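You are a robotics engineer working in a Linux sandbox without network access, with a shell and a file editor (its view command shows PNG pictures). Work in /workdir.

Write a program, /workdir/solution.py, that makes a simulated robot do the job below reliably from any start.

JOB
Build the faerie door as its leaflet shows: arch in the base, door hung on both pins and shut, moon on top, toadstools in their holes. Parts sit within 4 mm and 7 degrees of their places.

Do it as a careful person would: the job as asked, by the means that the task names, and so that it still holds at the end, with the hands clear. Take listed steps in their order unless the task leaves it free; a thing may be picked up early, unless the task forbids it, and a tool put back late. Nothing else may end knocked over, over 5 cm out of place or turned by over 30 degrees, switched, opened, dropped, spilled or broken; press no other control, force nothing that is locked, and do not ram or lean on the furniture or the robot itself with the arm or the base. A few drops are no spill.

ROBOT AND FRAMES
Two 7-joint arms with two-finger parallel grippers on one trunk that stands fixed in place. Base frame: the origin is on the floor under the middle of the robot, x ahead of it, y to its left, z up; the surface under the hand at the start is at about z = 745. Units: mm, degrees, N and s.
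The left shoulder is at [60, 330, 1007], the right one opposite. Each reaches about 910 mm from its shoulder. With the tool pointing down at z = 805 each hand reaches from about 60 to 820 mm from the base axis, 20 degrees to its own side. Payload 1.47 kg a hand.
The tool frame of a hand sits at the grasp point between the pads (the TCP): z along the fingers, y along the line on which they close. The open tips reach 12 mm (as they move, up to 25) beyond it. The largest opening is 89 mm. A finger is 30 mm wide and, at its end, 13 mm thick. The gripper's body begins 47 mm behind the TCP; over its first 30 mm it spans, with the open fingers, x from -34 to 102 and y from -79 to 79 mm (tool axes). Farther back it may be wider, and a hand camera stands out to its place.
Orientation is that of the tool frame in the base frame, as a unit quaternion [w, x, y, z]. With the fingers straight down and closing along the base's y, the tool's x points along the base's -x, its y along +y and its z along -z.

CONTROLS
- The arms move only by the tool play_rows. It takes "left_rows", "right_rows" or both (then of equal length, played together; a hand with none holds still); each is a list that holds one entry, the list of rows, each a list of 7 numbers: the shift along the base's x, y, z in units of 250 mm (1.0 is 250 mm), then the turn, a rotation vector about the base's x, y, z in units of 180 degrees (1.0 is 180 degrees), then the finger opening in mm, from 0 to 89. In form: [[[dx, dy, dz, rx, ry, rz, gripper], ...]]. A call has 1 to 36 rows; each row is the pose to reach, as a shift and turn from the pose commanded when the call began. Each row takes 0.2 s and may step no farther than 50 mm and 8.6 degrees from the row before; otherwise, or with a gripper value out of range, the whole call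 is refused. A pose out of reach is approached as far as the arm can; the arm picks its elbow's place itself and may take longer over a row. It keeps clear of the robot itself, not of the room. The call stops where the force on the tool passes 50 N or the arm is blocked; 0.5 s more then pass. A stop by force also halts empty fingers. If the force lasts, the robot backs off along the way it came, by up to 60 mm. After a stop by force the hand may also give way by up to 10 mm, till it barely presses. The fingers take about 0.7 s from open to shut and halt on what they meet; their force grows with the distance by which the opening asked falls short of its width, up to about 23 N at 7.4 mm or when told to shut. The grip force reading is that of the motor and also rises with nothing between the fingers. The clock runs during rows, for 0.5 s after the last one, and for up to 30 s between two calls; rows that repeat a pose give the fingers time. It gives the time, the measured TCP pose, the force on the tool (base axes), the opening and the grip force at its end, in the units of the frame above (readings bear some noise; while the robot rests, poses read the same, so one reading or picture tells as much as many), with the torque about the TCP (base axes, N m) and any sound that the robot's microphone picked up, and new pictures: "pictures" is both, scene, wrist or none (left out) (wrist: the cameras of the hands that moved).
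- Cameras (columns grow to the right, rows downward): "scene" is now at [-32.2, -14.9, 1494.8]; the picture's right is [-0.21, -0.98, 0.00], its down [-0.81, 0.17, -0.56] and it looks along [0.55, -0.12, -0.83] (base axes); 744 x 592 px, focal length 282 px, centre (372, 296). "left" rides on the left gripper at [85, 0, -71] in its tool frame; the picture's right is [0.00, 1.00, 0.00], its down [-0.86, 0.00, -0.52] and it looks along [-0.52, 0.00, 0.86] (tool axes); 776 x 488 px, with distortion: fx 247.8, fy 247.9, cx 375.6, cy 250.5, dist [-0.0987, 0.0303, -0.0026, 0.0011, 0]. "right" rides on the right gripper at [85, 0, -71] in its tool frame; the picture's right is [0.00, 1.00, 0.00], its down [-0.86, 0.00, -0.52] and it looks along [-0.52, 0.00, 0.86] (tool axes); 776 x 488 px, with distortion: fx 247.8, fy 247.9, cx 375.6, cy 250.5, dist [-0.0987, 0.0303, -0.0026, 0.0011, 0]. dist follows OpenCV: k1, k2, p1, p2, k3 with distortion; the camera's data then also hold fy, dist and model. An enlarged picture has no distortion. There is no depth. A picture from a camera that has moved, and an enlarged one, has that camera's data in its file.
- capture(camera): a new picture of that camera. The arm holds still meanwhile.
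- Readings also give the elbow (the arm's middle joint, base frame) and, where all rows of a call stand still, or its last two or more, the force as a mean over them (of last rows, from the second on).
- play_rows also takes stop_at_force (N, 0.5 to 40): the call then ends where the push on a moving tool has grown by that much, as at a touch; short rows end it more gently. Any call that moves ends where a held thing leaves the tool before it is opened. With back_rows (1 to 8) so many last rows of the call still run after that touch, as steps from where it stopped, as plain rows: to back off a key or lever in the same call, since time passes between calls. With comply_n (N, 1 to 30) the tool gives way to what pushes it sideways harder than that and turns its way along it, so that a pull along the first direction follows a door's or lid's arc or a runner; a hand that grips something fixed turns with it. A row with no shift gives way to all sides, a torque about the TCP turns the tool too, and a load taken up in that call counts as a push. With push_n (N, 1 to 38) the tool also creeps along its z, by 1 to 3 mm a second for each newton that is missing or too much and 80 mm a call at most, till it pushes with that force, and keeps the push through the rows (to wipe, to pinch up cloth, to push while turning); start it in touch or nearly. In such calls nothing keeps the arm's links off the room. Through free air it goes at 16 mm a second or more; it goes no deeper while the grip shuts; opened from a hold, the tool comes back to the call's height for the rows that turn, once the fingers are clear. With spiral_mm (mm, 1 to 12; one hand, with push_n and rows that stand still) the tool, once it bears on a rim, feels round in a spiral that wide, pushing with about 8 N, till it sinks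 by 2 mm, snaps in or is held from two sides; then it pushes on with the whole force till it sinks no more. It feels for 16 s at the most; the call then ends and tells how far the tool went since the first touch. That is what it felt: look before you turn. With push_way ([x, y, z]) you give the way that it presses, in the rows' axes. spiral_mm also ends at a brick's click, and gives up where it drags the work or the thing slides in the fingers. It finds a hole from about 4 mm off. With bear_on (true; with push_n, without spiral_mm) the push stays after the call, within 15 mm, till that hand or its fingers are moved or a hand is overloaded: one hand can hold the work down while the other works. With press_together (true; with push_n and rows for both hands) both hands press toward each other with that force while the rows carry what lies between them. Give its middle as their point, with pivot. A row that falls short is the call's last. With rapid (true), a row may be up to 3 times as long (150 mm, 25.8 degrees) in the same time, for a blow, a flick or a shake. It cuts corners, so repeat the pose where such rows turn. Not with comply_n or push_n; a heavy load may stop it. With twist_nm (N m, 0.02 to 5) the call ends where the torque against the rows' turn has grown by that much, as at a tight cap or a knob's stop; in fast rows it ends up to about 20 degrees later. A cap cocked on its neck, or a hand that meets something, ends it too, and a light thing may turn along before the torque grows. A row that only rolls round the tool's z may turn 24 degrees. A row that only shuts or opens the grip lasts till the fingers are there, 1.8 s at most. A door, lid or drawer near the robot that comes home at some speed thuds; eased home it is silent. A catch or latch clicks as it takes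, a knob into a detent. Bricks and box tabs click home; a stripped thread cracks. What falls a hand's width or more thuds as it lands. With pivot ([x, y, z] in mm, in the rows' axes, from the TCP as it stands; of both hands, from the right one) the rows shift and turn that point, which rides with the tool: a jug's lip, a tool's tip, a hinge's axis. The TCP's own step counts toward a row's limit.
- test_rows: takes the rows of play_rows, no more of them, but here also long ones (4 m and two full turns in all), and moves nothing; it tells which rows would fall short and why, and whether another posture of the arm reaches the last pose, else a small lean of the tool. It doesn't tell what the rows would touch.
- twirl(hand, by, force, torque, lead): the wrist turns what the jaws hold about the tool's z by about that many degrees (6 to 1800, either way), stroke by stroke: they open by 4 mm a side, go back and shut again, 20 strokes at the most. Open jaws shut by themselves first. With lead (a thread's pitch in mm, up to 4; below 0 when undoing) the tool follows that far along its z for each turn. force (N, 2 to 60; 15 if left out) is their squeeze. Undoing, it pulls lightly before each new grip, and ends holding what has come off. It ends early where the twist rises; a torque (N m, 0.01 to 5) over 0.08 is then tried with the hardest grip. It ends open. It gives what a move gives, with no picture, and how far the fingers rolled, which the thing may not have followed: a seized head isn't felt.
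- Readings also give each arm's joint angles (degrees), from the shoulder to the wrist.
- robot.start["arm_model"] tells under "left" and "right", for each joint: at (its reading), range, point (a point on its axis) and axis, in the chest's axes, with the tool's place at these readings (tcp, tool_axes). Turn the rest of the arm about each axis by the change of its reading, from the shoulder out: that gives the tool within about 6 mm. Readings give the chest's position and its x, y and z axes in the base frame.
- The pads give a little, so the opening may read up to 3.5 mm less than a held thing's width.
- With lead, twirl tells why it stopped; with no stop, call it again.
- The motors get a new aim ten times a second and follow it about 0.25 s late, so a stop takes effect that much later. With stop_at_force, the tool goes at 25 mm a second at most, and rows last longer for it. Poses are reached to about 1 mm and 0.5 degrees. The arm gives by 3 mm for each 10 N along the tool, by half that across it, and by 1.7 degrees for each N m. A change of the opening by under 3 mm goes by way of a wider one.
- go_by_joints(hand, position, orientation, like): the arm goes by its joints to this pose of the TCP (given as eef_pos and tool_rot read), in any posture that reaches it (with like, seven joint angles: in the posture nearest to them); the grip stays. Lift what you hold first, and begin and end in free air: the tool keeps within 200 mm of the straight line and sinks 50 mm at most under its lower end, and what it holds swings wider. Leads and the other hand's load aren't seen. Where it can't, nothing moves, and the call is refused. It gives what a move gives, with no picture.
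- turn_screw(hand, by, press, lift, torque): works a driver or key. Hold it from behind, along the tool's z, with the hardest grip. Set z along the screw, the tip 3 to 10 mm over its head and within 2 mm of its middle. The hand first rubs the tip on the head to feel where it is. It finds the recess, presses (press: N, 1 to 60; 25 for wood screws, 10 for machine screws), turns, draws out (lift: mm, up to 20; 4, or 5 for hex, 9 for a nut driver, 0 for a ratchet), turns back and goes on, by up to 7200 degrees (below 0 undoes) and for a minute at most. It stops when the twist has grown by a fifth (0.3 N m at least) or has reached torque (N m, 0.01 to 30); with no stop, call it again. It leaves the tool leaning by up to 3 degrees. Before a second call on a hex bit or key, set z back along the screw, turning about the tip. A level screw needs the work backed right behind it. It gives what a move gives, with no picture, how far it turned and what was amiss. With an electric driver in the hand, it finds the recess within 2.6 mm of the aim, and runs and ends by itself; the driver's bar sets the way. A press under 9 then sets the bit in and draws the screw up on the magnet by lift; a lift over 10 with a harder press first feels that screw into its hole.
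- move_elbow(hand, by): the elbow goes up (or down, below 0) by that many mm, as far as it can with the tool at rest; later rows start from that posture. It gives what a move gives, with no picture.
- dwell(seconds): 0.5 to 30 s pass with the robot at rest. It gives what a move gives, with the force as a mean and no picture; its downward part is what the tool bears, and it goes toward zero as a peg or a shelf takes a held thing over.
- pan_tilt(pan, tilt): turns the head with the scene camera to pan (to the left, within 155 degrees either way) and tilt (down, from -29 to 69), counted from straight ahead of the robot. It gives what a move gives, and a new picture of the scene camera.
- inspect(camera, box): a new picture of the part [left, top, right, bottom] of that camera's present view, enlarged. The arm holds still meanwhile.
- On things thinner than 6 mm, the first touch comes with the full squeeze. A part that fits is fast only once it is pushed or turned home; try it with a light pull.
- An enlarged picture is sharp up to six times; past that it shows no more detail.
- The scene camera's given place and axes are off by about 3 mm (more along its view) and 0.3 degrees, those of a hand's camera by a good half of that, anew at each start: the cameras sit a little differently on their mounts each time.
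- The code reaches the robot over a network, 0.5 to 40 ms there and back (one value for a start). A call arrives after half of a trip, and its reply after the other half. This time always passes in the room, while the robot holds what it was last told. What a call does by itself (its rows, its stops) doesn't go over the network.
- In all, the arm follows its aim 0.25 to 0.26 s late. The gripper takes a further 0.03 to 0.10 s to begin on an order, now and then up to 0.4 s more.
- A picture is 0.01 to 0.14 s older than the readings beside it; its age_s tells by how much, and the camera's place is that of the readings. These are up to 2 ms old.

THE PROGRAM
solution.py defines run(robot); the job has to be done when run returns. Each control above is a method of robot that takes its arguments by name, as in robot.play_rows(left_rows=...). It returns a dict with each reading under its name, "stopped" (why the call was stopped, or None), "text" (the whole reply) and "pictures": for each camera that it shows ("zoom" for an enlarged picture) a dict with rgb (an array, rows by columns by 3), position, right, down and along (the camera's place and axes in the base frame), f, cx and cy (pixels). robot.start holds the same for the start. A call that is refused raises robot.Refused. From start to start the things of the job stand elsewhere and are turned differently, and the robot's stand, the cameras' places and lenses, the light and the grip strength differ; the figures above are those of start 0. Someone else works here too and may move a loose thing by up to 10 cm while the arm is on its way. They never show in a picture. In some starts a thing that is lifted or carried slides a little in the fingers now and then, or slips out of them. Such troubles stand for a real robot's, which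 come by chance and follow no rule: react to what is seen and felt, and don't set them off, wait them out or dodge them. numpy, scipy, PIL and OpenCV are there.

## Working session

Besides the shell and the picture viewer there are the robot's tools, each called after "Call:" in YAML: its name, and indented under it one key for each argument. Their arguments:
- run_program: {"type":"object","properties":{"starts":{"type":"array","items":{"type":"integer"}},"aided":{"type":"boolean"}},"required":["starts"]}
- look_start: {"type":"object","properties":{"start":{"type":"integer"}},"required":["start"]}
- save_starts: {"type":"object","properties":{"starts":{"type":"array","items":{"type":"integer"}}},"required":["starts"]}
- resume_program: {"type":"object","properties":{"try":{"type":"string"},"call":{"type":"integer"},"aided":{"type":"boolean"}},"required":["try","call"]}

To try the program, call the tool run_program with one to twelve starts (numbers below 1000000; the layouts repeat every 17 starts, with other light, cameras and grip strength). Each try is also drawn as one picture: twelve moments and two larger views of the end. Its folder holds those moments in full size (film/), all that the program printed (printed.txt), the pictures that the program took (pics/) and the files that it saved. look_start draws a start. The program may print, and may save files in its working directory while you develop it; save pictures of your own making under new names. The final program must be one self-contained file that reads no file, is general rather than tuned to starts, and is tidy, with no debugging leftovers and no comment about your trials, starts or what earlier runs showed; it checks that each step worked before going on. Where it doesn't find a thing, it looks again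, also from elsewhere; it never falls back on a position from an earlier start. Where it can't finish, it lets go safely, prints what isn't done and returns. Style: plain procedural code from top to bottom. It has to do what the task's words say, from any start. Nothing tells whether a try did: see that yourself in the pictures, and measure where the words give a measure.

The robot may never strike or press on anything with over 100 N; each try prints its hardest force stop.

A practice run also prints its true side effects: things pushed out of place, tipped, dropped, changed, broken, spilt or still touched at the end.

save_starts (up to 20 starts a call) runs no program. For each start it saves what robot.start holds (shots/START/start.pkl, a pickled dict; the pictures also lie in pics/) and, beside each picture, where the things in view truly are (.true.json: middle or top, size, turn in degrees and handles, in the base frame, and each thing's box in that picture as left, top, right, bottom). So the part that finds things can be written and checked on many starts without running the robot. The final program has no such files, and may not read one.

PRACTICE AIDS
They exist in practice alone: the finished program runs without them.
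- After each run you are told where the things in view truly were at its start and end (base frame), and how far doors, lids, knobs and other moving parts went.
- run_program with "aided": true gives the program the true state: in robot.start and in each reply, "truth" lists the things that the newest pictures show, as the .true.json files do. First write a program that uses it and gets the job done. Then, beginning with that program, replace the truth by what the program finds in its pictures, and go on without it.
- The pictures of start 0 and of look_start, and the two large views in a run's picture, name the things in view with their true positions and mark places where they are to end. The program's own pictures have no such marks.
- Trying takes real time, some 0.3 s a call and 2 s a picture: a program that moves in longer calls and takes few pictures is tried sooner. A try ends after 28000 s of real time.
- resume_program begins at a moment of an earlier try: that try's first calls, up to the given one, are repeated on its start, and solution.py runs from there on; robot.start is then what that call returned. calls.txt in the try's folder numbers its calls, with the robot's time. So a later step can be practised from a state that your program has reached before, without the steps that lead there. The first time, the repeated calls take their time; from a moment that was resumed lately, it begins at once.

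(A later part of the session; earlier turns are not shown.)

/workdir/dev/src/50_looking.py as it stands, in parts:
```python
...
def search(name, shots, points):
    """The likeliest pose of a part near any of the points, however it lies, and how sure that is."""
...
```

Call:
run_program:
  starts: [201,202,203,204,205,206,207,208,209,210,211,212]

```text
start 201: the program ran to its end; ended at 546 s after 230 calls; force stops 0; side effects: none; picture: runs/056_start201/film.png
truly, at the start (base frame, mm): mossy base middle [544.0, -176.0, 768.0], turned -7.0 degrees; stone arch middle [480.0, 90.0, 835.0], turned -90.0 degrees; teal faerie door middle [372.0, 98.0, 810.0], turned -90.0 degrees; gold moon topper middle [251.0, -76.0, 763.0], turned 58.0 degrees; red toadstool middle [503.0, -50.0, 792.0], turned -34.0 degrees; purple toadstool middle [390.0, 16.0, 783.0], turned 121.0 degrees; faerie door project board middle [417.0, -40.0, 755.0], turned -90.0 degrees; door leaflet middle [732.0, 179.0, 878.0], turned -86.0 degrees; folded green t-shirt middle [407.0, 405.0, 776.0], turned -89.0 degrees; folded green t-shirt middle [417.0, 410.0, 755.0], turned -91.0 degrees; purple t-shirt middle [431.0, -538.0, 783.0]
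truly, at the end (base frame, mm): mossy base middle [544.0, -176.0, 768.0], turned -7.0 degrees; stone arch middle [548.0, -151.0, 848.0], turned -7.0 degrees; teal faerie door middle [539.0, -161.0, 842.0], turned -7.0 degrees; gold moon topper middle [548.0, -145.0, 938.0], turned -8.0 degrees; red toadstool middle [609.0, -211.0, 805.0], turned -29.0 degrees; purple toadstool middle [468.0, -196.0, 796.0], turned 116.0 degrees; folded green t-shirt middle [407.0, 405.0, 776.0], turned -89.0 degrees; folded green t-shirt middle [417.0, 410.0, 755.0], turned -91.0 degrees; purple t-shirt middle [431.0, -538.0, 783.0]
The faerie door is built.
calls 230 pics 96 clock 546.4 real 556

start 202: the program ran to its end; ended at 564 s after 238 calls; force stops 0; side effects: none; picture: runs/056_start202/film.png
truly, at the start (base frame, mm): mossy base middle [489.0, -66.0, 768.0], turned -154.0 degrees; stone arch middle [488.0, 109.0, 835.0], turned -91.0 degrees; teal faerie door middle [380.0, 118.0, 810.0], turned -91.0 degrees; gold moon topper middle [262.0, 51.0, 763.0], turned 141.0 degrees; red toadstool middle [604.0, 148.0, 762.0], turned 98.0 degrees; purple toadstool middle [234.0, -173.0, 774.0], turned -16.0 degrees; faerie door project board middle [422.0, -20.0, 755.0], turned -91.0 degrees; door leaflet middle [738.0, 209.0, 878.0], turned -89.0 degrees; folded green t-shirt middle [407.0, 455.0, 776.0], turned -89.0 degrees; folded green t-shirt middle [417.0, 460.0, 755.0], turned -91.0 degrees
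truly, at the end (base frame, mm): mossy base middle [489.0, -66.0, 768.0], turned -154.0 degrees; stone arch middle [500.0, -89.0, 848.0], turned -154.0 degrees; teal faerie door middle [503.0, -76.0, 842.0], turned -153.0 degrees; gold moon topper middle [503.0, -94.0, 938.0], turned -154.0 degrees; red toadstool middle [416.0, -72.0, 805.0], turned 90.0 degrees; purple toadstool middle [543.0, -8.0, 796.0], turned -16.0 degrees; folded green t-shirt middle [407.0, 455.0, 776.0], turned -89.0 degrees; folded green t-shirt middle [417.0, 460.0, 755.0], turned -91.0 degrees; purple t-shirt middle [431.0, -488.0, 783.0]; laundry tray middle [427.0, -480.0, 772.0], turned -90.0 degrees
The faerie door is built.
calls 238 pics 96 clock 563.8 real 582

start 203: the program ran to its end; ended at 559 s after 250 calls; force stops 0; side effects: none; picture: runs/056_start203/film.png
truly, at the start (base frame, mm): mossy base middle [511.0, -66.0, 768.0], turned -172.0 degrees; stone arch middle [478.0, 102.0, 835.0], turned -90.0 degrees; teal faerie door middle [370.0, 111.0, 810.0], turned -90.0 degrees; gold moon topper middle [345.0, -332.0, 763.0], turned -19.0 degrees; red toadstool middle [302.0, -32.0, 792.0], turned 170.0 degrees; purple toadstool middle [236.0, -282.0, 774.0], turned 96.0 degrees; faerie door project board middle [414.0, -27.0, 755.0], turned -90.0 degrees; folded green t-shirt middle [407.0, 405.0, 776.0], turned -89.0 degrees; purple t-shirt middle [431.0, -538.0, 783.0]; folded green t-shirt middle [417.0, 410.0, 755.0], turned -91.0 degrees; laundry tray middle [427.0, -530.0, 772.0], turned -90.0 degrees; door leaflet middle [745.0, 173.0, 878.0], turned -90.0 degrees
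truly, at the end (base frame, mm): mossy base middle [511.0, -66.0, 768.0], turned -172.0 degrees; stone arch middle [514.0, -91.0, 848.0], turned -172.0 degrees; teal faerie door middle [520.0, -79.0, 842.0], turned -172.0 degrees; gold moon topper middle [515.0, -97.0, 938.0], turned 7.0 degrees; red toadstool middle [439.0, -49.0, 805.0], turned 167.0 degrees; purple toadstool middle [579.0, -26.0, 796.0], turned 94.0 degrees; folded green t-shirt middle [407.0, 405.0, 776.0], turned -89.0 degrees; folded green t-shirt middle [417.0, 410.0, 755.0], turned -91.0 degrees; purple t-shirt middle [431.0, -538.0, 783.0]
The faerie door is built.
calls 250 pics 101 clock 558.7 real 589

start 204: the program ran to its end; ended at 591 s after 243 calls; force stops 0; side effects: none; picture: runs/056_start204/film.png
truly, at the start (base frame, mm): mossy base middle [449.0, -344.0, 768.0], turned -12.0 degrees; stone arch middle [502.0, -11.0, 835.0], turned -98.0 degrees; teal faerie door middle [396.0, 12.0, 810.0], turned -98.0 degrees; gold moon topper middle [492.0, -106.0, 772.0], turned -176.0 degrees; red toadstool middle [359.0, -208.0, 792.0], turned 141.0 degrees; purple toadstool middle [344.0, -21.0, 783.0], turned -62.0 degrees; faerie door project board middle [420.0, -131.0, 755.0], turned -98.0 degrees; purple t-shirt middle [431.0, -588.0, 783.0]; laundry tray middle [427.0, -580.0, 772.0], turned -90.0 degrees; door leaflet middle [715.0, 87.0, 878.0], turned -90.0 degrees
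truly, at the end (base frame, mm): mossy base middle [449.0, -344.0, 768.0], turned -12.0 degrees; stone arch middle [454.0, -320.0, 848.0], turned -12.0 degrees; teal faerie door middle [444.0, -329.0, 842.0], turned -11.0 degrees; gold moon topper middle [455.0, -313.0, 938.0], turned 169.0 degrees; red toadstool middle [511.0, -385.0, 805.0], turned 140.0 degrees; purple toadstool middle [371.0, -357.0, 796.0], turned -59.0 degrees; folded green t-shirt middle [407.0, 355.0, 776.0], turned -89.0 degrees; folded green t-shirt middle [417.0, 359.0, 755.0], turned -91.0 degrees; half moon middle [372.0, 553.0, 751.0], turned -65.0 degrees
The faerie door is built.
calls 243 pics 101 clock 591.0 real 634

start 205: the program ran to its end; ended at 762 s after 344 calls; force stops 0; side effects: none; picture: runs/056_start205/film.png
truly, at the start (base frame, mm): mossy base middle [437.0, -92.0, 768.0], turned -81.0 degrees; stone arch middle [490.0, 109.0, 835.0], turned -90.0 degrees; teal faerie door middle [382.0, 118.0, 810.0], turned -90.0 degrees; gold moon topper middle [247.0, -91.0, 763.0], turned 95.0 degrees; red toadstool middle [327.0, 129.0, 792.0], turned -171.0 degrees; purple toadstool middle [435.0, -266.0, 774.0], turned -134.0 degrees; folded green t-shirt middle [407.0, 455.0, 776.0], turned -89.0 degrees; faerie door project board middle [426.0, -20.0, 755.0], turned -90.0 degrees; folded green t-shirt middle [417.0, 460.0, 755.0], turned -91.0 degrees; door leaflet middle [727.0, 261.0, 878.0], turned -84.0 degrees
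truly, at the end (base frame, mm): mossy base middle [437.0, -93.0, 768.0], turned -81.0 degrees; stone arch middle [462.0, -90.0, 848.0], turned -81.0 degrees; teal faerie door middle [450.0, -83.0, 842.0], turned -81.0 degrees; gold moon topper middle [468.0, -89.0, 938.0], turned 100.0 degrees; red toadstool middle [422.0, -165.0, 805.0], turned -168.0 degrees; purple toadstool middle [397.0, -24.0, 796.0], turned -126.0 degrees; folded green t-shirt middle [407.0, 455.0, 776.0], turned -89.0 degrees; folded green t-shirt middle [417.0, 460.0, 755.0], turned -91.0 degrees; purple t-shirt middle [431.0, -488.0, 783.0]; laundry tray middle [427.0, -480.0, 772.0], turned -90.0 degrees
purple: the purple is not where it was
purple: the fingers did not close on the purple
The faerie door is built.
calls 344 pics 140 clock 762.0 real 732

start 206: the program ran to its end; ended at 514 s after 251 calls; force stops 0; side effects: none; picture: runs/056_start206/film.png
truly, at the start (base frame, mm): mossy base middle [494.0, -282.0, 768.0], turned -96.0 degrees; stone arch middle [539.0, -56.0, 835.0], turned -96.0 degrees; teal faerie door middle [432.0, -36.0, 810.0], turned -96.0 degrees; gold moon topper middle [594.0, -32.0, 772.0], turned 75.0 degrees; red toadstool middle [315.0, -289.0, 792.0], turned 171.0 degrees; purple toadstool middle [614.0, -152.0, 774.0], turned -153.0 degrees; purple t-shirt middle [481.0, -638.0, 783.0]; laundry tray middle [477.0, -630.0, 772.0], turned -90.0 degrees; faerie door project board middle [461.0, -178.0, 755.0], turned -96.0 degrees; door leaflet middle [786.0, 27.0, 878.0], turned -93.0 degrees; folded green t-shirt middle [457.0, 305.0, 776.0], turned -89.0 degrees
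truly, at the end (base frame, mm): mossy base middle [494.0, -282.0, 768.0], turned -96.0 degrees; stone arch middle [518.0, -286.0, 848.0], turned -96.0 degrees; teal faerie door middle [508.0, -277.0, 842.0], turned -96.0 degrees; gold moon topper middle [525.0, -286.0, 938.0], turned 83.0 degrees; red toadstool middle [460.0, -347.0, 805.0], turned 100.0 degrees; purple toadstool middle [474.0, -206.0, 796.0], turned -154.0 degrees; folded green t-shirt middle [457.0, 305.0, 776.0], turned -89.0 degrees; folded green t-shirt middle [467.0, 309.0, 755.0], turned -91.0 degrees; half moon middle [422.0, 503.0, 751.0], turned -65.0 degrees; sign letter a middle [337.0, 497.0, 751.0], turned -70.0 degrees
The faerie door is built.
calls 251 pics 104 clock 513.6 real 532

start 207: the program ran to its end; ended at 580 s after 246 calls; force stops 0; side effects: none; picture: runs/056_start207/film.png
truly, at the start (base frame, mm): mossy base middle [504.0, -144.0, 768.0], turned 127.0 degrees; stone arch middle [486.0, 98.0, 835.0], turned -90.0 degrees; teal faerie door middle [378.0, 105.0, 810.0], turned -90.0 degrees; gold moon topper middle [235.0, -71.0, 763.0], turned 49.0 degrees; red toadstool middle [326.0, -48.0, 792.0], turned 18.0 degrees; purple toadstool middle [311.0, 36.0, 783.0], turned 171.0 degrees; faerie door project board middle [424.0, -32.0, 755.0], turned -90.0 degrees; door leaflet middle [737.0, 160.0, 878.0], turned -90.0 degrees; folded green t-shirt middle [407.0, 405.0, 776.0], turned -89.0 degrees; folded green t-shirt middle [417.0, 410.0, 755.0], turned -91.0 degrees; purple t-shirt middle [431.0, -538.0, 783.0]; laundry tray middle [427.0, -530.0, 772.0], turned -90.0 degrees
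truly, at the end (base frame, mm): mossy base middle [504.0, -144.0, 768.0], turned 127.0 degrees; stone arch middle [484.0, -159.0, 848.0], turned 127.0 degrees; teal faerie door middle [497.0, -159.0, 842.0], turned 127.0 degrees; gold moon topper middle [478.0, -162.0, 938.0], turned 127.0 degrees; red toadstool middle [485.0, -73.0, 805.0], turned 14.0 degrees; purple toadstool middle [571.0, -185.0, 796.0], turned 6.0 degrees; folded green t-shirt middle [407.0, 405.0, 776.0], turned -89.0 degrees; folded green t-shirt middle [417.0, 410.0, 755.0], turned -91.0 degrees; purple t-shirt middle [431.0, -538.0, 783.0]
purple: the purple is not where it was
The faerie door is built.
calls 246 pics 102 clock 579.5 real 622

start 208: the program ran to its end; ended at 578 s after 262 calls; force stops 0; side effects: none; picture: runs/056_start208/film.png
truly, at the start (base frame, mm): mossy base middle [560.0, -49.0, 768.0], turned -9.0 degrees; stone arch middle [531.0, 184.0, 835.0], turned -90.0 degrees; teal faerie door middle [423.0, 192.0, 810.0], turned -90.0 degrees; gold moon topper middle [463.0, 115.0, 772.0], turned -39.0 degrees; red toadstool middle [462.0, -211.0, 783.0], turned -55.0 degrees; purple toadstool middle [292.0, -29.0, 774.0], turned -140.0 degrees; faerie door project board middle [468.0, 54.0, 755.0], turned -90.0 degrees; purple t-shirt middle [481.0, -438.0, 783.0]; laundry tray middle [477.0, -430.0, 772.0], turned -90.0 degrees; door leaflet middle [762.0, 295.0, 878.0], turned -92.0 degrees
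truly, at the end (base frame, mm): mossy base middle [560.0, -49.0, 768.0], turned -8.0 degrees; stone arch middle [564.0, -25.0, 848.0], turned -9.0 degrees; teal faerie door middle [554.0, -34.0, 842.0], turned -8.0 degrees; gold moon topper middle [564.0, -19.0, 938.0], turned -9.0 degrees; red toadstool middle [624.0, -86.0, 805.0], turned -55.0 degrees; purple toadstool middle [482.0, -67.0, 796.0], turned -136.0 degrees; folded green t-shirt middle [457.0, 505.0, 776.0], turned -89.0 degrees; purple t-shirt middle [481.0, -438.0, 783.0]; folded green t-shirt middle [467.0, 510.0, 755.0], turned -91.0 degrees; laundry tray middle [477.0, -430.0, 772.0], turned -90.0 degrees
The faerie door is built.
calls 262 pics 111 clock 577.8 real 584

start 209: the program ran to its end; ended at 1036 s after 368 calls; force stops 0; side effects: toadstool purple on the floor; picture: runs/056_start209/film.png
truly, at the start (base frame, mm): mossy base middle [509.0, -199.0, 768.0], turned -44.0 degrees; stone arch middle [489.0, 83.0, 835.0], turned -90.0 degrees; teal faerie door middle [380.0, 91.0, 810.0], turned -90.0 degrees; gold moon topper middle [338.0, -303.0, 752.0], turned -138.0 degrees; red toadstool middle [261.0, 58.0, 783.0], turned -77.0 degrees; purple toadstool middle [442.0, -33.0, 783.0], turned -170.0 degrees; door leaflet middle [693.0, 227.0, 878.0], turned -88.0 degrees; faerie door project board middle [424.0, -47.0, 755.0], turned -90.0 degrees; purple t-shirt middle [431.0, -538.0, 783.0]; laundry tray middle [427.0, -530.0, 772.0], turned -90.0 degrees; folded green t-shirt middle [407.0, 405.0, 776.0], turned -89.0 degrees; folded green t-shirt middle [417.0, 410.0, 755.0], turned -91.0 degrees
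truly, at the end (base frame, mm): mossy base middle [509.0, -199.0, 768.0], turned -44.0 degrees; stone arch middle [527.0, -182.0, 848.0], turned -44.0 degrees; teal faerie door middle [514.0, -184.0, 842.0], turned -44.0 degrees; gold moon topper middle [531.0, -177.0, 938.0], turned -44.0 degrees; red toadstool middle [539.0, -266.0, 805.0], turned -72.0 degrees; purple toadstool middle [394.0, -127.0, 13.0], turned 41.0 degrees; folded green t-shirt middle [407.0, 405.0, 776.0], turned -89.0 degrees; folded green t-shirt middle [417.0, 410.0, 755.0], turned -91.0 degrees; purple t-shirt middle [431.0, -538.0, 783.0]
moon: the moon left the fingers
purple: the purple is not where it was
purple: the purple left the fingers
The purple is not to be found.
Not done: purple
calls 368 pics 141 clock 1036.4 real 965

start 210: the program ran to its end; ended at 689 s after 302 calls; force stops 0; side effects: none; picture: runs/056_start210/film.png
truly, at the start (base frame, mm): mossy base middle [626.0, -206.0, 768.0], turned -68.0 degrees; stone arch middle [581.0, 40.0, 835.0], turned -90.0 degrees; teal faerie door middle [472.0, 48.0, 810.0], turned -90.0 degrees; gold moon topper middle [341.0, -273.0, 760.0], turned -156.0 degrees; red toadstool middle [379.0, -313.0, 766.0], turned -175.0 degrees; purple toadstool middle [338.0, -204.0, 774.0], turned 13.0 degrees; purple t-shirt middle [531.0, -588.0, 783.0]; faerie door project board middle [517.0, -90.0, 755.0], turned -90.0 degrees; laundry tray middle [527.0, -580.0, 772.0], turned -90.0 degrees; door leaflet middle [823.0, 140.0, 878.0], turned -90.0 degrees; folded green t-shirt middle [507.0, 355.0, 776.0], turned -89.0 degrees
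truly, at the end (base frame, mm): mossy base middle [626.0, -206.0, 768.0], turned -68.0 degrees; stone arch middle [649.0, -198.0, 848.0], turned -68.0 degrees; teal faerie door middle [636.0, -194.0, 842.0], turned -67.0 degrees; gold moon topper middle [655.0, -195.0, 938.0], turned -68.0 degrees; red toadstool middle [627.0, -280.0, 805.0], turned 169.0 degrees; purple toadstool middle [571.0, -149.0, 796.0], turned 13.0 degrees; folded green t-shirt middle [507.0, 355.0, 776.0], turned -89.0 degrees; folded green t-shirt middle [517.0, 359.0, 755.0], turned -91.0 degrees; sign letter a middle [387.0, 547.0, 751.0], turned -70.0 degrees
The faerie door is built.
calls 302 pics 121 clock 688.6 real 673

start 211: the program ran to its end; ended at 1348 s after 620 calls; force stops 0; side effects: none; picture: runs/056_start211/film.png
truly, at the start (base frame, mm): mossy base middle [614.0, -78.0, 768.0], turned 91.0 degrees; stone arch middle [580.0, 140.0, 835.0], turned -90.0 degrees; teal faerie door middle [472.0, 148.0, 810.0], turned -90.0 degrees; gold moon topper middle [346.0, 112.0, 763.0], turned -75.0 degrees; red toadstool middle [479.0, 57.0, 792.0], turned 71.0 degrees; purple toadstool middle [378.0, -123.0, 783.0], turned -103.0 degrees; faerie door project board middle [517.0, 10.0, 755.0], turned -90.0 degrees; purple t-shirt middle [531.0, -488.0, 783.0]; folded green t-shirt middle [507.0, 456.0, 776.0], turned -89.0 degrees; laundry tray middle [527.0, -480.0, 772.0], turned -90.0 degrees; folded green t-shirt middle [517.0, 460.0, 755.0], turned -91.0 degrees
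truly, at the end (base frame, mm): mossy base middle [615.0, -78.0, 768.0], turned 91.0 degrees; stone arch middle [589.0, -78.0, 848.0], turned 92.0 degrees; teal faerie door middle [600.0, -85.0, 842.0], turned 92.0 degrees; gold moon topper middle [583.0, -78.0, 938.0], turned -88.0 degrees; red toadstool middle [639.0, -9.0, 805.0], turned 117.0 degrees; purple toadstool middle [645.0, -151.0, 796.0], turned -103.0 degrees; faerie door project board middle [517.0, 11.0, 755.0], turned -90.0 degrees; door leaflet middle [822.0, 100.0, 878.0], turned -91.0 degrees; purple t-shirt middle [531.0, -488.0, 783.0]; laundry tray middle [527.0, -480.0, 772.0], turned -90.0 degrees; folded green t-shirt middle [507.0, 456.0, 776.0], turned -89.0 degrees; folded green t-shirt middle [517.0, 460.0, 755.0], turned -91.0 degrees
arch: the arch left the fingers
arch: the arch has slid too far in the fingers
arch: the arch left the fingers
File "solution.py", line 1082, in close_views
    return views(near, name, (10, 10), sights) or views(far, name, (10, 10), sights)
           ~~~~~^^^^^^^^^^^^^^^^^^^^^^^^^^^^^^
  File "solution.py", line 1067, in views
    return [photograph(hand, corners(name), 20) for lean in leans
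            ~~~~~~~~~~^^^^^^^^^^^^^^^^^^^^^^^^^
  File "solution.py", line 2198, in photograph
    s = _photograph(camera, *a, **k); _D['n'] += 1; s['n'] = _D['n']
  File "solution.py", line 978, in photograph
    picture = command('inspect', camera=camera, box=box)['pictures']['zoom']
              ~~~~~~~^^^^^^^^^^^^^^^^^^^^^^^^^^^^^^^^^^^
  File "solution.py", line 2205, in command
    if _D['calls'] > _MOST[0] or _time.time() - _D['t0'] > _MOST[1]: raise RuntimeError('dev guard')
                                                                     ^^^^^^^^^^^^^^^^^^^^^^^^^^^^^^^
RuntimeError: dev guard

calls 621 pics 249 clock 1348.0 real 1252

start 212: the program ran to its end; ended at 556 s after 252 calls; force stops 0; side effects: none; picture: runs/056_start212/film.png
truly, at the start (base frame, mm): mossy base middle [490.0, -262.0, 768.0], turned -97.0 degrees; stone arch middle [521.0, 8.0, 835.0], turned -90.0 degrees; teal faerie door middle [413.0, 15.0, 810.0], turned -90.0 degrees; gold moon topper middle [633.0, -166.0, 763.0], turned 58.0 degrees; red toadstool middle [638.0, -81.0, 783.0], turned 9.0 degrees; purple toadstool middle [372.0, -399.0, 774.0], turned -138.0 degrees; purple t-shirt middle [481.0, -638.0, 783.0]; laundry tray middle [477.0, -630.0, 772.0], turned -90.0 degrees; faerie door project board middle [459.0, -123.0, 755.0], turned -90.0 degrees; folded green t-shirt middle [457.0, 305.0, 776.0], turned -89.0 degrees; folded green t-shirt middle [467.0, 309.0, 755.0], turned -91.0 degrees
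truly, at the end (base frame, mm): mossy base middle [490.0, -262.0, 768.0], turned -97.0 degrees; stone arch middle [514.0, -265.0, 848.0], turned -97.0 degrees; teal faerie door middle [504.0, -256.0, 842.0], turned -98.0 degrees; gold moon topper middle [520.0, -266.0, 938.0], turned 82.0 degrees; red toadstool middle [455.0, -327.0, 805.0], turned 8.0 degrees; purple toadstool middle [470.0, -185.0, 796.0], turned -144.0 degrees; folded green t-shirt middle [457.0, 305.0, 776.0], turned -89.0 degrees; folded green t-shirt middle [467.0, 309.0, 755.0], turned -91.0 degrees; half moon middle [422.0, 503.0, 751.0], turned -65.0 degrees; sign letter a middle [337.0, 497.0, 751.0], turned -70.0 degrees
The faerie door is built.
calls 252 pics 102 clock 555.7 real 570
```

```bash
cd /workdir; awk '/fit_part purple/{p=1} p' runs/056_start209/log.txt | grep -v 'sure 0\.[012]' | grep -v 'measure \(base\|board\|leaflet\|door\|arch\|red\|moon\)' | cut -c1-190 | head -60
```

```text
222  542s  fit_part purple 
222  542s   locate purple 
223  546s    play r 26 <428.1,-55.2,929.0 yaw-120.0 z(0.129,0.224,-0.97)> e [-0.8  1.4  1.3] 0.3 F [ 0.2 -0.1 -1.3] w 88.7 q [ 23  -8  12 136  13  39 145]   
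225  550s    play r 29 <464.1,-47.3,929.0 yaw-30.0 z(-0.224,0.129,-0.97)> e [ 1.2 -0.5 -0.5] 0.3 F [-0.2 -0.2 -0.9] w 88.7 q [ 20  12  11 108  11  68  55]   
226  551s    measure purple [#91,#92] <442.7,-33.7,752.9 yaw-98.3 z(0.002,0.018,1.00)> sure 0.56 moved [4.4 5. ] 
226  551s    measure purple [#91,#92] <440.6,-30.8,849.7 yaw-98.2 z(0.047,-0.046,-1.00)> sure 0.44 moved [4.2 5.4] 
226  551s   locate -> True
226  553s    plan_move purple -> [right,grasp(0, 0, 180)c0<0.0,0.0,56.0 yaw-90.0 z(0.000,0.000,-1.00)>,goal(base<-73.9,-28.0,13.0 yaw-40.0 z(0.000,0.000,1.00)>)] (1.8s)
226  553s   next_move purple -> [purple,right,grasp(0, 0, 180)c0<0.0,0.0,56.0 yaw-90.0 z(0.000,0.000,-1.00)>,goal(base<-73.9,-28.0,13.0 yaw-40.0 z(0.000,0.000,1.00)>)] (1.8s)
226  553s   take right purple grasp(0, 0, 180)c0<0.0,0.0,56.0 yaw-90.0 z(0.000,0.000,-1.00)> 
227  558s    HEARD heard: thud
228  559s    play r 41 <442.9,-31.9,856.2 yaw-172.2 z(-0.002,-0.018,-1.00)> e [-0.4  0.4 -0.4] 0.5 F [-0.1 -0.3 -0.4] w 49.9 q [  11   13   28  122   -9   47 -143]   
229  560s    !! take the purple is not where it was
229  560s   recover 
230  562s    play r 14 <442.6,-31.2,1085.8 yaw-172.4 z(-0.003,-0.010,-1.00)> e [ 0.1 -0.4 -0.6] 0.4 F [0.2 0.5 0.4] w 49.9 q [  10    2   29   95   -2   84 -148]   
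230  562s   locate purple 
231  565s    play r 25 <431.1,-10.3,928.9 yaw120.0 z(0.129,-0.224,-0.97)> e [-0.1  0.9  1. ] 0.3 F [ 0.6 -0.3  0.1] w 88.9 q [ 19  10  29 112 -21  66 -62]   
233  568s    play r 25 <466.2,-21.5,928.9 yaw30.0 z(-0.224,-0.129,-0.97)> e [-0.3  0.2 -0.2] 0.4 F [-0.2  1.1  0.3] w 88.9 q [22 23 18 93 -5 80 11]   
234  570s    search purple -> [<501.9,-52.8,809.6 yaw3.8 z(0.170,0.030,-0.98)>,0.67] (0.3s)
235  572s    play r 24 <523.0,-74.6,886.1 yaw-60.0 z(-0.129,0.224,-0.97)> e [-0.4 -0.9  0.2] 0.2 F [0.4 0.2 0.5] w 88.9 q [ 18  17   6 110  16  56  74]   
238  580s    play r 62 <453.3,-50.2,875.1 yaw180.0 z(0.500,0.000,-0.87)> e [-1.  -0.3 -0.1] 0.2 F [0.1 0.  0.5] w 88.9 q [ 22   0  16 140 -52  23 -96]   
239  581s    measure purple [#96,#97] <502.8,-53.6,810.2 yaw3.8 z(0.161,0.038,-0.99)> sure 0.57 moved [1.3 0.7] 
239  581s    measure purple [#96,#97] <512.3,-50.3,714.7 yaw4.4 z(-0.013,-0.033,1.00)> sure 0.61 moved [6.5 9.1] 
239  581s   locate -> True
239  581s    plan_move purple -> None (0.2s)
239  581s    plan_move purple -> None (0.2s)
239  581s    plan_move purple -> None (0.2s)
239  582s    plan_move purple -> None (0.2s)
239  582s    plan_move purple -> None (0.2s)
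239  583s    plan_move purple -> [right,grasp(0, -150, 180)c4<0.0,10.0,30.7 yaw90.0 z(0.000,-0.500,0.87)>,goal(board<9.2,-74.4,27.0 yaw-60.0 z(-0.866,-0.500,0.00)>)] (1.6s)
239  583s   next_move purple -> [purple,right,grasp(0, -150, 180)c4<0.0,10.0,30.7 yaw90.0 z(0.000,-0.500,0.87)>,goal(board<9.2,-74.4,27.0 yaw-60.0 z(-0.866,-0.500,0.00)>)] (2.8s)
239  583s   take right purple grasp(0, -150, 180)c4<0.0,10.0,30.7 yaw90.0 z(0.000,-0.500,0.87)> 
241  589s    play r 52 <540.8,-44.8,846.0 yaw13.1 z(-0.341,-0.079,-0.94)> e [-0.5  0.5  0.4] 0.4 F [-0.4 -0.2  0.2] w 50.0 q [24 41  7 77  1 82 16]   
242  590s    measure purple [#98] <502.0,-53.3,810.2 yaw103.1 z(0.161,0.037,-0.99)> sure 0.59 moved [0.9 0. ] 
243  591s    play r 1 <536.5,-45.2,836.6 yaw13.1 z(-0.341,-0.079,-0.94)> e [ 0.3 -0.3 -1. ] 0.3 F [-0.7 -0.4 -0.4] w 50.0 q [24 41  7 79  1 80 16]   
244  591s    play r 1 <536.5,-45.2,836.6 yaw13.1 z(-0.341,-0.079,-0.94)> e [0.2 0.6 1.3] 0.2 F [-0.2  0.5  0.2] w 50.0 q [24 41  7 78  1 81 16]   
245  592s    play r 1 <536.5,-45.2,836.6 yaw13.1 z(-0.341,-0.079,-0.94)> e [-0.  -0.6  0.3] 0.5 F [0.7 0.5 0. ] w 50.0 q [23 40  7 80  1 79 16]   
246  593s    play r 15 <516.5,-49.9,781.5 yaw13.1 z(-0.341,-0.079,-0.94)> e [ 0.3  0.5 -1. ] 0.2 F [ 0.  -0.2  0.1] w 50.0 q [24 41  7 88  1 70 16] 4  
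247  594s    play r 1 <516.5,-49.9,781.5 yaw13.1 z(-0.341,-0.079,-0.94)> e [ 0.2 -0.5 -0.3] 0.3 F [-0.6  0.1  0. ] w 50.0 q [24 42  7 88  1 71 16] 4  
248  595s    play r 6 <516.7,-50.4,781.2 yaw13.1 z(-0.345,-0.081,-0.94)> e [0.2 0.5 1. ] 0.1 F [1.5 0.2 0.2] w 35.4 q [24 41  7 88  1 71 16]   
249  597s    play r 11 <516.9,-49.9,807.2 yaw13.1 z(-0.343,-0.081,-0.94)> e [-0.3 -0.7  0.1] 0.2 F [-0.3 -0.4 -0.5] w 35.4 q [24 39  7 87  1 74 16]   
249  597s   put right goal(board<9.2,-74.4,27.0 yaw-60.0 z(-0.866,-0.500,0.00)>) 
252  600s    hold purple #99 [0.54, 0.54] shift [ 0.3 -0.9 -0.7] turn [ 0.2  0.6 -0.1] [0.55, 0.55, 0.55] 
252  609s    route <516.6,-50.6,807.3 yaw13.1 z(-0.347,-0.081,-0.93)> <335.4,-28.0,802.5 yaw119.7 z(-0.426,0.748,-0.51)> 71 9.1s
254  624s    HEARD heard: thud, thud
254  624s    !! put the purple left the fingers
254  624s   recover 
255  626s    play r 16 <320.0,31.5,1086.4 yaw74.1 z(-0.582,0.437,-0.69)> e [-1.1 -0.5  0.6] 0.2 F [-0.2 -1.  -0.6] w 0.0 q [ -2   0  34 106  43  94 -55]   
255  626s   locate purple 
255  626s    survey 
256  629s     play r 31 <459.1,92.5,1012.8 yaw30.0 z(0.000,0.000,-1.00)> e [0.  1.5 0.3] 0.6 F [ 0.7 -0.3 -0.7] w 89.0 q [ 25  23  28  82 -10  77  23]   
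258  633s     play r 27 <474.0,-255.2,994.1 yaw-60.0 z(-0.129,0.224,-0.97)> e [ 0.1  0.7 -0.5] 0.4 F [ 0.2 -1.5  1.1] w 89.0 q [ -2  -5   5 118  15  75  58]   
260  637s     play r 36 <374.1,43.2,994.1 yaw120.0 z(0.129,-0.224,-0.97)> e [ 0.3 -1.   0.3] 0.3 F [ 0.6 -0.5 -0.1] w 89.0 q [ 27   8  31 103 -18  77 -56]   
262  639s     play r 7 <370.5,48.9,1083.4 yaw119.7 z(0.130,-0.222,-0.97)> e [ 0.3  0.2 -1.4] 0.1 F [ 0.3 -0.1 -0.4] w 89.0 q [ 29   9  32  88 -18  92 -59]   
265  642s     align base [-0.6 -0.6  0.4] [-0.03, 0.05, -0.07] 0.67
265  648s     search door -> [<525.4,-186.3,894.7 yaw-44.0 z(-0.030,0.011,-1.00)>,0.20] (5.9s)
265  652s     search purple -> [<448.3,-515.2,763.8 yaw52.2 z(-0.385,0.767,0.51)>,0.21] (4.0s)
267  663s    play r 24 <415.1,-498.2,914.9 yaw-120.0 z(0.129,0.224,-0.97)> e [ 0.7 -0.2  0. ] 0.3 F [0.3 0.3 0.2] w 89.0 q [ -1 -12 -31 138  11  53  82]   
269  667s    play r 29 <455.2,-477.5,914.9 yaw-0.0 z(-0.259,0.000,-0.97)> e [-0.3  1.9 -0.5] 0.3 F [-0.4 -0.4  0.6] w 89.0 q [  7   6 -26 118  -2  71 -17]   
270  670s    search purple -> [<424.5,-529.0,838.4 yaw-147.9 z(-0.456,-0.378,0.81)>,0.21] (2.3s)
```

```bash
cd /workdir; grep -E 'fit_part|next_move|!!|HEARD|shove|survey|straighten|shut_door|unfinished|locate [a-z]|lower ->' runs/056_start211/log.txt | cut -c1-170
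```

```text
 29   77s  survey 
 41  117s  fit_part arch 
 41  117s   locate arch 
 47  133s   next_move arch -> [arch,left,grasp(0, 0, 0)c5<0.0,0.0,141.7 yaw180.0 z(0.000,0.000,-1.00)>,goal(base<0.0,32.0,13.7 yaw0.0 z(0.000,0.000,1.00)>)] (2.4s)
 60  158s    !! put the arch left the fingers
 61  160s   locate arch 
 61  160s    survey 
 77  197s   next_move arch -> [arch,right,grasp(1, 40, 180)c35<45.0,-20.0,68.6 yaw-90.0 z(0.000,0.643,-0.77)>,goal(board<-130.0,70.0,9.0 yaw0.0 z(0.000,0.000,1.00)>)] (2.
101  245s     !! line_up the arch has slid too far in the fingers
101  245s    !! put the arch has slid too far in the fingers
114  298s      lower -> True
117  305s   locate arch 
121  322s   next_move arch -> [arch,right,grasp(1, 40, 180)c35<45.0,-20.0,68.6 yaw-90.0 z(0.000,0.643,-0.77)>,goal(board<-130.0,70.0,9.0 yaw0.0 z(0.000,0.000,1.00)>)] (2.
130  337s    !! take the arch left the fingers
131  340s   locate arch 
131  340s    survey 
148  379s    locate red 
152  387s   next_move arch -> [red,left,grasp(0, 0, 0)c0<0.0,0.0,69.3 yaw90.0 z(0.000,0.000,-1.00)>,goal(board<100.0,-95.2,9.0 yaw60.0 z(0.000,0.000,1.00)>)] (9.4s)
172  423s    lower -> False
188  448s    lower -> True
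190  452s   locate arch 
194  463s    locate moon 
198  473s   next_move arch -> [moon,left,grasp(0, 0, 180)c5<0.0,0.0,27.7 yaw0.0 z(0.000,0.000,-1.00)>,goal(board<-33.8,0.0,9.0 yaw180.0 z(0.000,0.000,1.00)>)] (10.5s)
220  516s    lower -> True
222  518s   locate arch 
226  528s    locate purple 
230  539s   next_move arch -> [purple,right,grasp(0, 0, 0)c0<0.0,0.0,56.0 yaw90.0 z(0.000,0.000,-1.00)>,goal(board<170.0,-95.2,9.0 yaw-120.0 z(0.000,0.000,1.00)>)] (12.6s
259  572s    lower -> False
271  594s    lower -> True
273  596s   locate arch 
278  606s    locate door 
282  615s   next_move arch -> [door,left,grasp(1, 50, 0)c41<0.0,-20.4,52.3 yaw90.0 z(0.000,0.766,-0.64)>,goal(board<-117.4,-100.8,11.9 yaw90.0 z(-1.000,0.000,0.00)>)] (11
306  650s    lower -> True
308  653s   locate arch 
312  661s    locate red 
316  671s   next_move arch -> [red,left,grasp(0, -50, 180)c0<0.0,5.1,67.0 yaw-90.0 z(0.000,-0.766,-0.64)>,goal(board<170.0,37.6,15.5 yaw0.0 z(0.000,-0.961,0.28)>)] (11.2s
344  709s    lower -> True
346  711s   locate arch 
350  719s   next_move arch -> [arch,right,grasp(1, 50, 180)c34<45.0,-20.4,65.1 yaw-90.0 z(0.000,0.766,-0.64)>,goal(board<-130.0,70.0,9.0 yaw0.0 z(0.000,0.000,1.00)>)] (0.
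378  779s    lower -> True
380  784s   locate arch 
387  801s   next_move arch -> [arch,left,grasp(0, 10, 0)c4<-4.5,0.0,142.5 yaw180.0 z(-0.174,0.000,-0.98)>,goal(base<0.0,32.0,13.7 yaw0.0 z(0.000,0.000,1.00)>)] (0.5s)
417  862s    lower -> True
419  865s   locate arch 
426  876s  fit_part -> True
426  876s  fit_part door 
426  876s   locate door 
430  885s   next_move door -> [door,left,grasp(1, 40, 180)c40<0.0,-19.6,50.2 yaw-90.0 z(0.000,0.643,-0.77)>,goal(board<-130.0,-40.0,9.0 yaw0.0 z(0.000,0.000,1.00)>)] (0.9
455  930s    lower -> True
457  934s   locate door 
461  948s   next_move door -> [door,right,grasp(0, 0, 0)c4<0.0,0.0,104.4 yaw180.0 z(0.000,0.000,-1.00)>,goal(arch<-42.9,-63.5,18.0 yaw-90.0 z(0.000,0.000,1.00)>)] (0.9s)
496 1033s    lower -> True
498 1036s   locate door 
502 1045s   shut_door 
507 1067s   locate door 
511 1075s  fit_part -> True
511 1075s  fit_part moon 
511 1075s   locate moon 
515 1083s   next_move moon -> [moon,right,grasp(2, 0, 0)c6<0.0,0.0,35.6 yaw90.0 z(0.000,0.000,-1.00)>,goal(arch<0.0,0.0,153.0 yaw0.0 z(0.000,0.000,1.00)>)] (0.9s)
538 1118s    lower -> True
540 1120s   locate moon 
544 1127s  fit_part -> True
544 1127s  fit_part red 
544 1127s   locate red 
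548 1142s   next_move red -> [red,left,grasp(0, -50, 0)c0<0.0,5.1,67.0 yaw90.0 z(0.000,-0.766,-0.64)>,goal(base<68.0,-26.0,13.0 yaw-80.0 z(0.000,0.000,1.00)>)] (5.2s)
579 1191s    lower -> True
581 1193s   locate red 
586 1201s  fit_part -> True
586 1201s  fit_part purple 
586 1201s   locate purple 
590 1212s   next_move purple -> [purple,right,grasp(0, 0, 0)c0<0.0,0.0,56.0 yaw90.0 z(0.000,0.000,-1.00)>,goal(base<-73.9,-28.0,13.0 yaw120.0 z(0.000,0.000,1.00)>)] (2.2s
617 1248s    lower -> True
619 1251s   locate purple 
    while left and fit_part(left[0]):
  File "solution.py", line 2037, in fit_part
    if (not host_ready(name) and not fit_part(host)) or not locate(name):
```

```bash
cd /workdir; sed -n '250,256p' runs/056_start209/calls.txt | cut -c1-400; ls runs/056_start209 runs/056_start209/film | head -30; cat > /tmp/sl.py <<'E'
import re,glob,numpy as np
P=r'<(-?[\d.]+),(-?[\d.]+),(-?[\d.]+) yaw(-?[\d.]+) z\((-?[\d.]+),(-?[\d.]+),(-?[\d.]+)\)>'
for f in sorted(glob.glob('/workdir/runs/0[2-5]*_start*/log.txt')):
    L=open(f).read().split('\n')
    for i,l in enumerate(L):
        m=re.search(r'!! (put|take) the (red|purple) left the fingers',l)
        if not m: continue
        n=m.group(2)
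        up=next((re.search(P,x) for x in L[i:] if ' play ' in x),None)
        g=next((re.search(r'grasp\(.*?\)',x).group(0) for x in L[:i][::-1] if re.search(r's +take \w+ '+n,x)),None)
        found=None
        for x in L[i:]:
            if 'plan_move' in x: break
            k=re.search(r'(?:measure|search) '+n+r'.*?'+P+r'(?: sure |,)([\d.]+)',x)
            if k and float(k.group(8))>0.45: found=k
        u=np.array(up.groups(),float) if up else None
        e=np.array(found.groups()[:7],float) if found else None
        print(f[14:26],m.group(1),n,g,'tool',u[:2],'z',u[4:], 'end',None if e is None else (e[:3]+e[4:]*(45 if n=='red' else 35)).round(), None if e is None else round(np.linalg.norm(e[:2]+e[4:6]*40-u[:2])), L[i-1][L[i-1].find('HEARD'):] if 'HEARD' in L[i-1] else '')
E
python3 /tmp/sl.py
```

```text
250 622.9 s inspect
251 623.0 s inspect
252 623.0 s inspect
253 646.2 s play_rows
254 648.6 s play_rows
255 652.4 s play_rows
256 659.2 s play_rows
runs/056_start209:
calls.txt
film
film.png
fits.pkl
log.txt
pics
printed.txt
shots
solution.py

runs/056_start209/film:
00_0s.png
01_36s.png
02_81s.png
03_124s.png
04_193s.png
05_289s.png
06_449s.png
07_646s.png
08_800s.png
09_911s.png
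10_978s.png
11_1036s.png
027_start67/ put purple grasp(0, 0, 180) tool [ 348.5 -148.9] z [ 0.002  0.024 -1.   ] end [ 354. -280.  759.] 129 
027_start70/ put red grasp(0, -10, 180) tool [ 384.9 -324.5] z [-0.06   0.139 -0.99 ] end [ 467. -487.  764.] 182 
027_start71/ take purple grasp(0, 0, 0) tool [311.5  37.5] z [ 0.  0. -1.] end [313.  39. 816.] 2 
031_start100 put red grasp(0, -70, 0) tool [501.9  59. ] z [ 0.378  0.544 -0.75 ] end [448. 112. 777.] 71 
031_start100 put red grasp(0, -50, 0) tool [406.9  80.7] z [ 0.521  0.104 -0.85 ] end [420.  81. 753.] 12 
032_start104 put purple grasp(0, -30, 180) tool [ 623.4 -218.4] z [-0.277  0.496 -0.82 ] end [ 664. -115.  759.] 116 HEARD heard: thud
037_start120 put red grasp(0, 0, 0) tool [327.4 124.6] z [-0.002 -0.002 -1.   ] end [338.  48. 750.] 76 
037_start126 put purple grasp(0, 0, 180) tool [ 504.8 -136.3] z [ 0.004  0.005 -1.   ] end [517. -85. 768.] 48 
038_start11/ put purple grasp(0, 0, 0) tool [510.8   7. ] z [ 0.003 -0.006 -1.   ] end [522.   5. 781.] 12 
043_start151 put red grasp(1, -80, 180) tool [484.3  85.7] z [-0.042  0.002 -1.   ] end [537.  32. 772.] 73 
044_start156 put purple grasp(0, -50, 0) tool [365.4 -17.6] z [-0.329  0.244 -0.91 ] end [429. -66. 783.] 83 
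050_start1/l put purple grasp(0, 0, 0) tool [ 433.8 -268. ] z [ 0.006  0.005 -1.   ] end [ 434. -273.  741.] 4 HEARD heard: thud
052_start169 put purple grasp(0, 0, 0) tool [ 279.5 -178.6] z [ 0.005  0.003 -1.   ] end [717.  52. 882.] 493 HEARD heard: thud
052_start177 put red grasp(0, 0, 180) tool [477.7  57. ] z [ 0.001 -0.002 -1.   ] end None None HEARD heard: thud
055_start189 put purple grasp(0, 0, 0) tool [ 535.8 -128.9] z [ 0.004  0.009 -1.   ] end [662. -94. 760.] 134 
056_start209 put purple grasp(0, -150, 180) tool [320.   31.5] z [-0.582  0.437 -0.69 ] end None None HEARD heard: thud, thud
```

```bash
cd /workdir; awk '/fit_part purple/{p=1} p' runs/056_start205/log.txt | grep -v 'sure 0\.[012]' | grep -v 'measure \(base\|board\|leaflet\|door\|arch\|red\|moon\)' | grep -v 'plan_move purple -> None' | cut -c1-200 | sed -n '8,52p'
```

```text
205  485s    plan_move purple -> [right,grasp(0, 0, 0)c0<0.0,0.0,56.0 yaw90.0 z(0.000,0.000,-1.00)>,goal(base<-73.9,-28.0,13.0 yaw140.0 z(0.000,0.000,1.00)>)] (3.5s)
205  485s   next_move purple -> [purple,right,grasp(0, 0, 0)c0<0.0,0.0,56.0 yaw90.0 z(0.000,0.000,-1.00)>,goal(base<-73.9,-28.0,13.0 yaw140.0 z(0.000,0.000,1.00)>)] (3.6s)
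205  485s   take right purple grasp(0, 0, 0)c0<0.0,0.0,56.0 yaw90.0 z(0.000,0.000,-1.00)> 
206  491s    HEARD heard: thud
207  492s    play r 40 <434.9,-265.5,848.9 yaw149.9 z(0.003,-0.006,-1.00)> e [-0.3  0.6 -0.2] 0.3 F [0.8 0.9 0.1] w 49.9 q [  26   -6  -16  145   -4   41 -137]   
208  493s    !! take the purple is not where it was
208  493s   recover 
209  496s    play r 15 <434.4,-264.5,1098.7 yaw149.9 z(0.005,-0.012,-1.00)> e [ 0.2  0.  -2.1] 0.0 F [ 0.7 -0.5  0.6] w 49.9 q [  31  -20  -16  115   -6   84 -134]   
209  496s   locate purple 
210  499s    play r 21 <416.9,-252.0,918.7 yaw150.0 z(0.224,-0.129,-0.97)> e [-2.8 -2.   1.9] 0.2 F [-0.7  0.2  0.6] w 88.9 q [  27  -25  -10  152  -22   45 -118]   
212  503s    play r 27 <448.4,-246.9,918.7 yaw60.0 z(-0.129,-0.224,-0.97)> e [ 2.4  0.6 -1.6] 0.2 F [-0.9  0.1  0. ] w 88.9 q [ 20  -2  -2 126 -11  67 -37]   
213  505s    search purple -> [<419.8,-268.7,749.5 yaw121.7 z(-0.855,-0.436,0.28)>,0.74] (1.0s)
214  509s    play r 21 <394.9,-303.4,886.2 yaw-30.0 z(-0.224,0.129,-0.97)> e [-0.2  1.5  1.1] 0.3 F [ 0.6 -0.5  0. ] w 88.9 q [  9  -9  -8 139   7  63  27]   
216  512s    play r 26 <363.3,-308.5,886.2 yaw-120.0 z(0.129,0.224,-0.97)> e [ 0.6 -0.6  0.7] 0.3 F [ 0.6 -0.9  0.3] w 88.9 q [ -3 -32   0 163  19  44 103]   
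217  513s    measure purple [#88,#89] <419.7,-267.3,749.7 yaw122.7 z(-0.847,-0.452,0.28)> sure 0.63 moved [1.5 1. ] 
217  514s   locate -> True
218  516s    play r 18 <339.6,-400.6,1019.2 yaw-150.0 z(0.224,0.129,-0.97)> e [ 0.7 -1.8 -2.3] 0.2 F [-0.3 -0.6  0.1] w 88.9 q [-20 -47  -2 150  11  68 125]   
221  522s    play r 45 <500.4,-404.6,1019.2 yaw-30.0 z(-0.224,0.129,-0.97)> e [-0.2  0.5  0.9] 0.2 F [-0.3 -0.1  0.3] w 88.9 q [  0   6 -13 100   6  89  16]   
222  523s    search_flat tray -> [<427.2,-479.5,745.0 yaw-89.7 z(0.000,0.000,1.00)>,0.62] (0.3s)
222  529s    plan_move purple -> [right,grasp(0, -70, 180)c0<0.0,7.5,50.7 yaw-90.0 z(0.000,-0.940,-0.34)>,goal(base<-73.9,-28.0,13.0 yaw120.0 z(0.000,0.000,1.00)>)] (2.4s)
222  529s   next_move purple -> [purple,right,grasp(0, -70, 180)c0<0.0,7.5,50.7 yaw-90.0 z(0.000,-0.940,-0.34)>,goal(base<-73.9,-28.0,13.0 yaw120.0 z(0.000,0.000,1.00)>)] (15.3s)
222  529s   take right purple grasp(0, -70, 180)c0<0.0,7.5,50.7 yaw-90.0 z(0.000,-0.940,-0.34)> 
224  535s    play r 47 <375.4,-291.0,825.2 yaw-151.9 z(0.059,0.032,-1.00)> e [ 0.5 -0.5 -1.7] 0.6 F [ 0.4 -0.3 -0.3] w 50.0 q [  2 -16   5 162   6  31 153]   
225  536s    measure purple [#92] <420.7,-267.7,749.7 yaw-62.0 z(-0.848,-0.451,0.28)> sure 0.75 moved [1.1 0.1] 
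226  537s    play r 1 <376.9,-291.0,815.2 yaw-152.0 z(0.059,0.031,-1.00)> e [-1.2 -0.8  0. ] 0.2 F [0.  0.  0.4] w 50.0 q [  1 -14   6 162   6  29 154]   
227  537s    play r 1 <376.9,-291.0,815.2 yaw-152.0 z(0.059,0.031,-1.00)> e [ 0.8  0.6 -0.9] 0.2 F [1.  0.  0.2] w 50.0 q [  1 -14   6 162   6  29 154]   
228  538s    play r 1 <376.9,-291.0,815.2 yaw-152.0 z(0.059,0.031,-1.00)> e [0.5 0.3 0.1] 0.2 F [0.3 0.1 0.3] w 50.0 q [  1 -14   6 162   6  29 154]   
229  539s    play r 12 <379.5,-289.6,771.0 yaw-152.0 z(0.059,0.031,-1.00)> e [0.2 1.1 3.9] 0.4 F [0.5 0.3 1.2] w 50.0 q [  1  -5   6 162   6  19 154] 4 ose now lies on the row's line, as far along as 
230  540s    play r 1 <379.6,-288.5,775.9 yaw-151.6 z(0.056,0.031,-1.00)> e [ 0.1 -0.1  0. ] 0.2 F [0.7 0.3 1.4] w 50.0 q [  1  -5   6 162   5  20 154]   
231  540s    play r 6 <379.7,-288.6,775.9 yaw-151.7 z(0.059,0.029,-1.00)> e [0.1 0.  0. ] 0.0 F [-0.3 -0.3 -0.3] w 50.0 q [  1  -5   6 162   5  20 154]   
232  541s    play r 10 <376.3,-291.3,825.2 yaw-152.0 z(0.059,0.031,-1.00)> e [-1.6 -1.1 -1.3] 0.4 F [0.1 0.5 0.1] w 50.0 q [  1 -17   6 162   6  31 153]   
232  541s    !! take the fingers did not close on the purple
232  541s   recover 
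233  543s    play r 16 <372.9,-293.5,1093.8 yaw-152.2 z(0.059,0.037,-1.00)> e [-0.9 -1.   2.1] 0.0 F [-0.4  0.   0.2] w 50.0 q [ -1 -35   4 128   4  84 154]   
233  543s   locate purple 
234  545s    play r 15 <386.1,-283.8,888.4 yaw-150.0 z(0.000,0.000,-1.00)> e [ 2.4  0.3 -0.7] 0.3 F [ 0.  -0.5  0. ] w 88.9 q [ -1 -21   9 152   4  49 154]   
236  549s    play r 30 <396.8,-304.1,886.8 yaw-30.0 z(-0.224,0.129,-0.97)> e [-0.6  0.8 -0.8] 0.2 F [-0.5  1.3  0.7] w 88.9 q [ 11  -9 -10 139   7  63  27]   
237  550s    measure purple [#93,#94] <419.9,-268.4,751.9 yaw-62.3 z(-0.854,-0.448,0.26)> sure 0.60 moved [2.5 0.9] 
237  550s   locate -> True
238  552s    play r 17 <471.0,-446.1,1019.2 yaw-60.0 z(-0.129,0.224,-0.97)> e [-0.4 -0.1 -0.3] 0.6 F [0.  1.3 0.1] w 88.9 q [  0  -1 -20 108   9  84  38]   
240  556s    play r 21 <508.1,-320.1,1019.2 yaw30.0 z(-0.224,-0.129,-0.97)> e [-0.8  1.2  0.4] 0.2 F [-0.1  1.   0. ] w 88.9 q [ 11   6  -6 100  -6  88 -25]   
241  557s    search_flat tray -> [<430.9,-480.3,745.0 yaw-89.7 z(0.000,-0.000,1.00)>,0.38] (0.4s)
241  563s    plan_move purple -> [left,grasp(0, -60, 180)c3<0.0,15.6,57.0 yaw-90.0 z(0.000,-0.866,-0.50)>,goal(base<-73.9,-28.0,13.0 yaw40.0 z(0.000,0.000,1.00)>)] (3.9s)
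241  563s   next_move purple -> [purple,left,grasp(0, -60, 180)c3<0.0,15.6,57.0 yaw-90.0 z(0.000,-0.866,-0.50)>,goal(base<-73.9,-28.0,13.0 yaw40.0 z(0.000,0.000,1.00)>)] (13.1s)
241  563s   take left purple grasp(0, -60, 180)c3<0.0,15.6,57.0 yaw-90.0 z(0.000,-0.866,-0.50)> 
```

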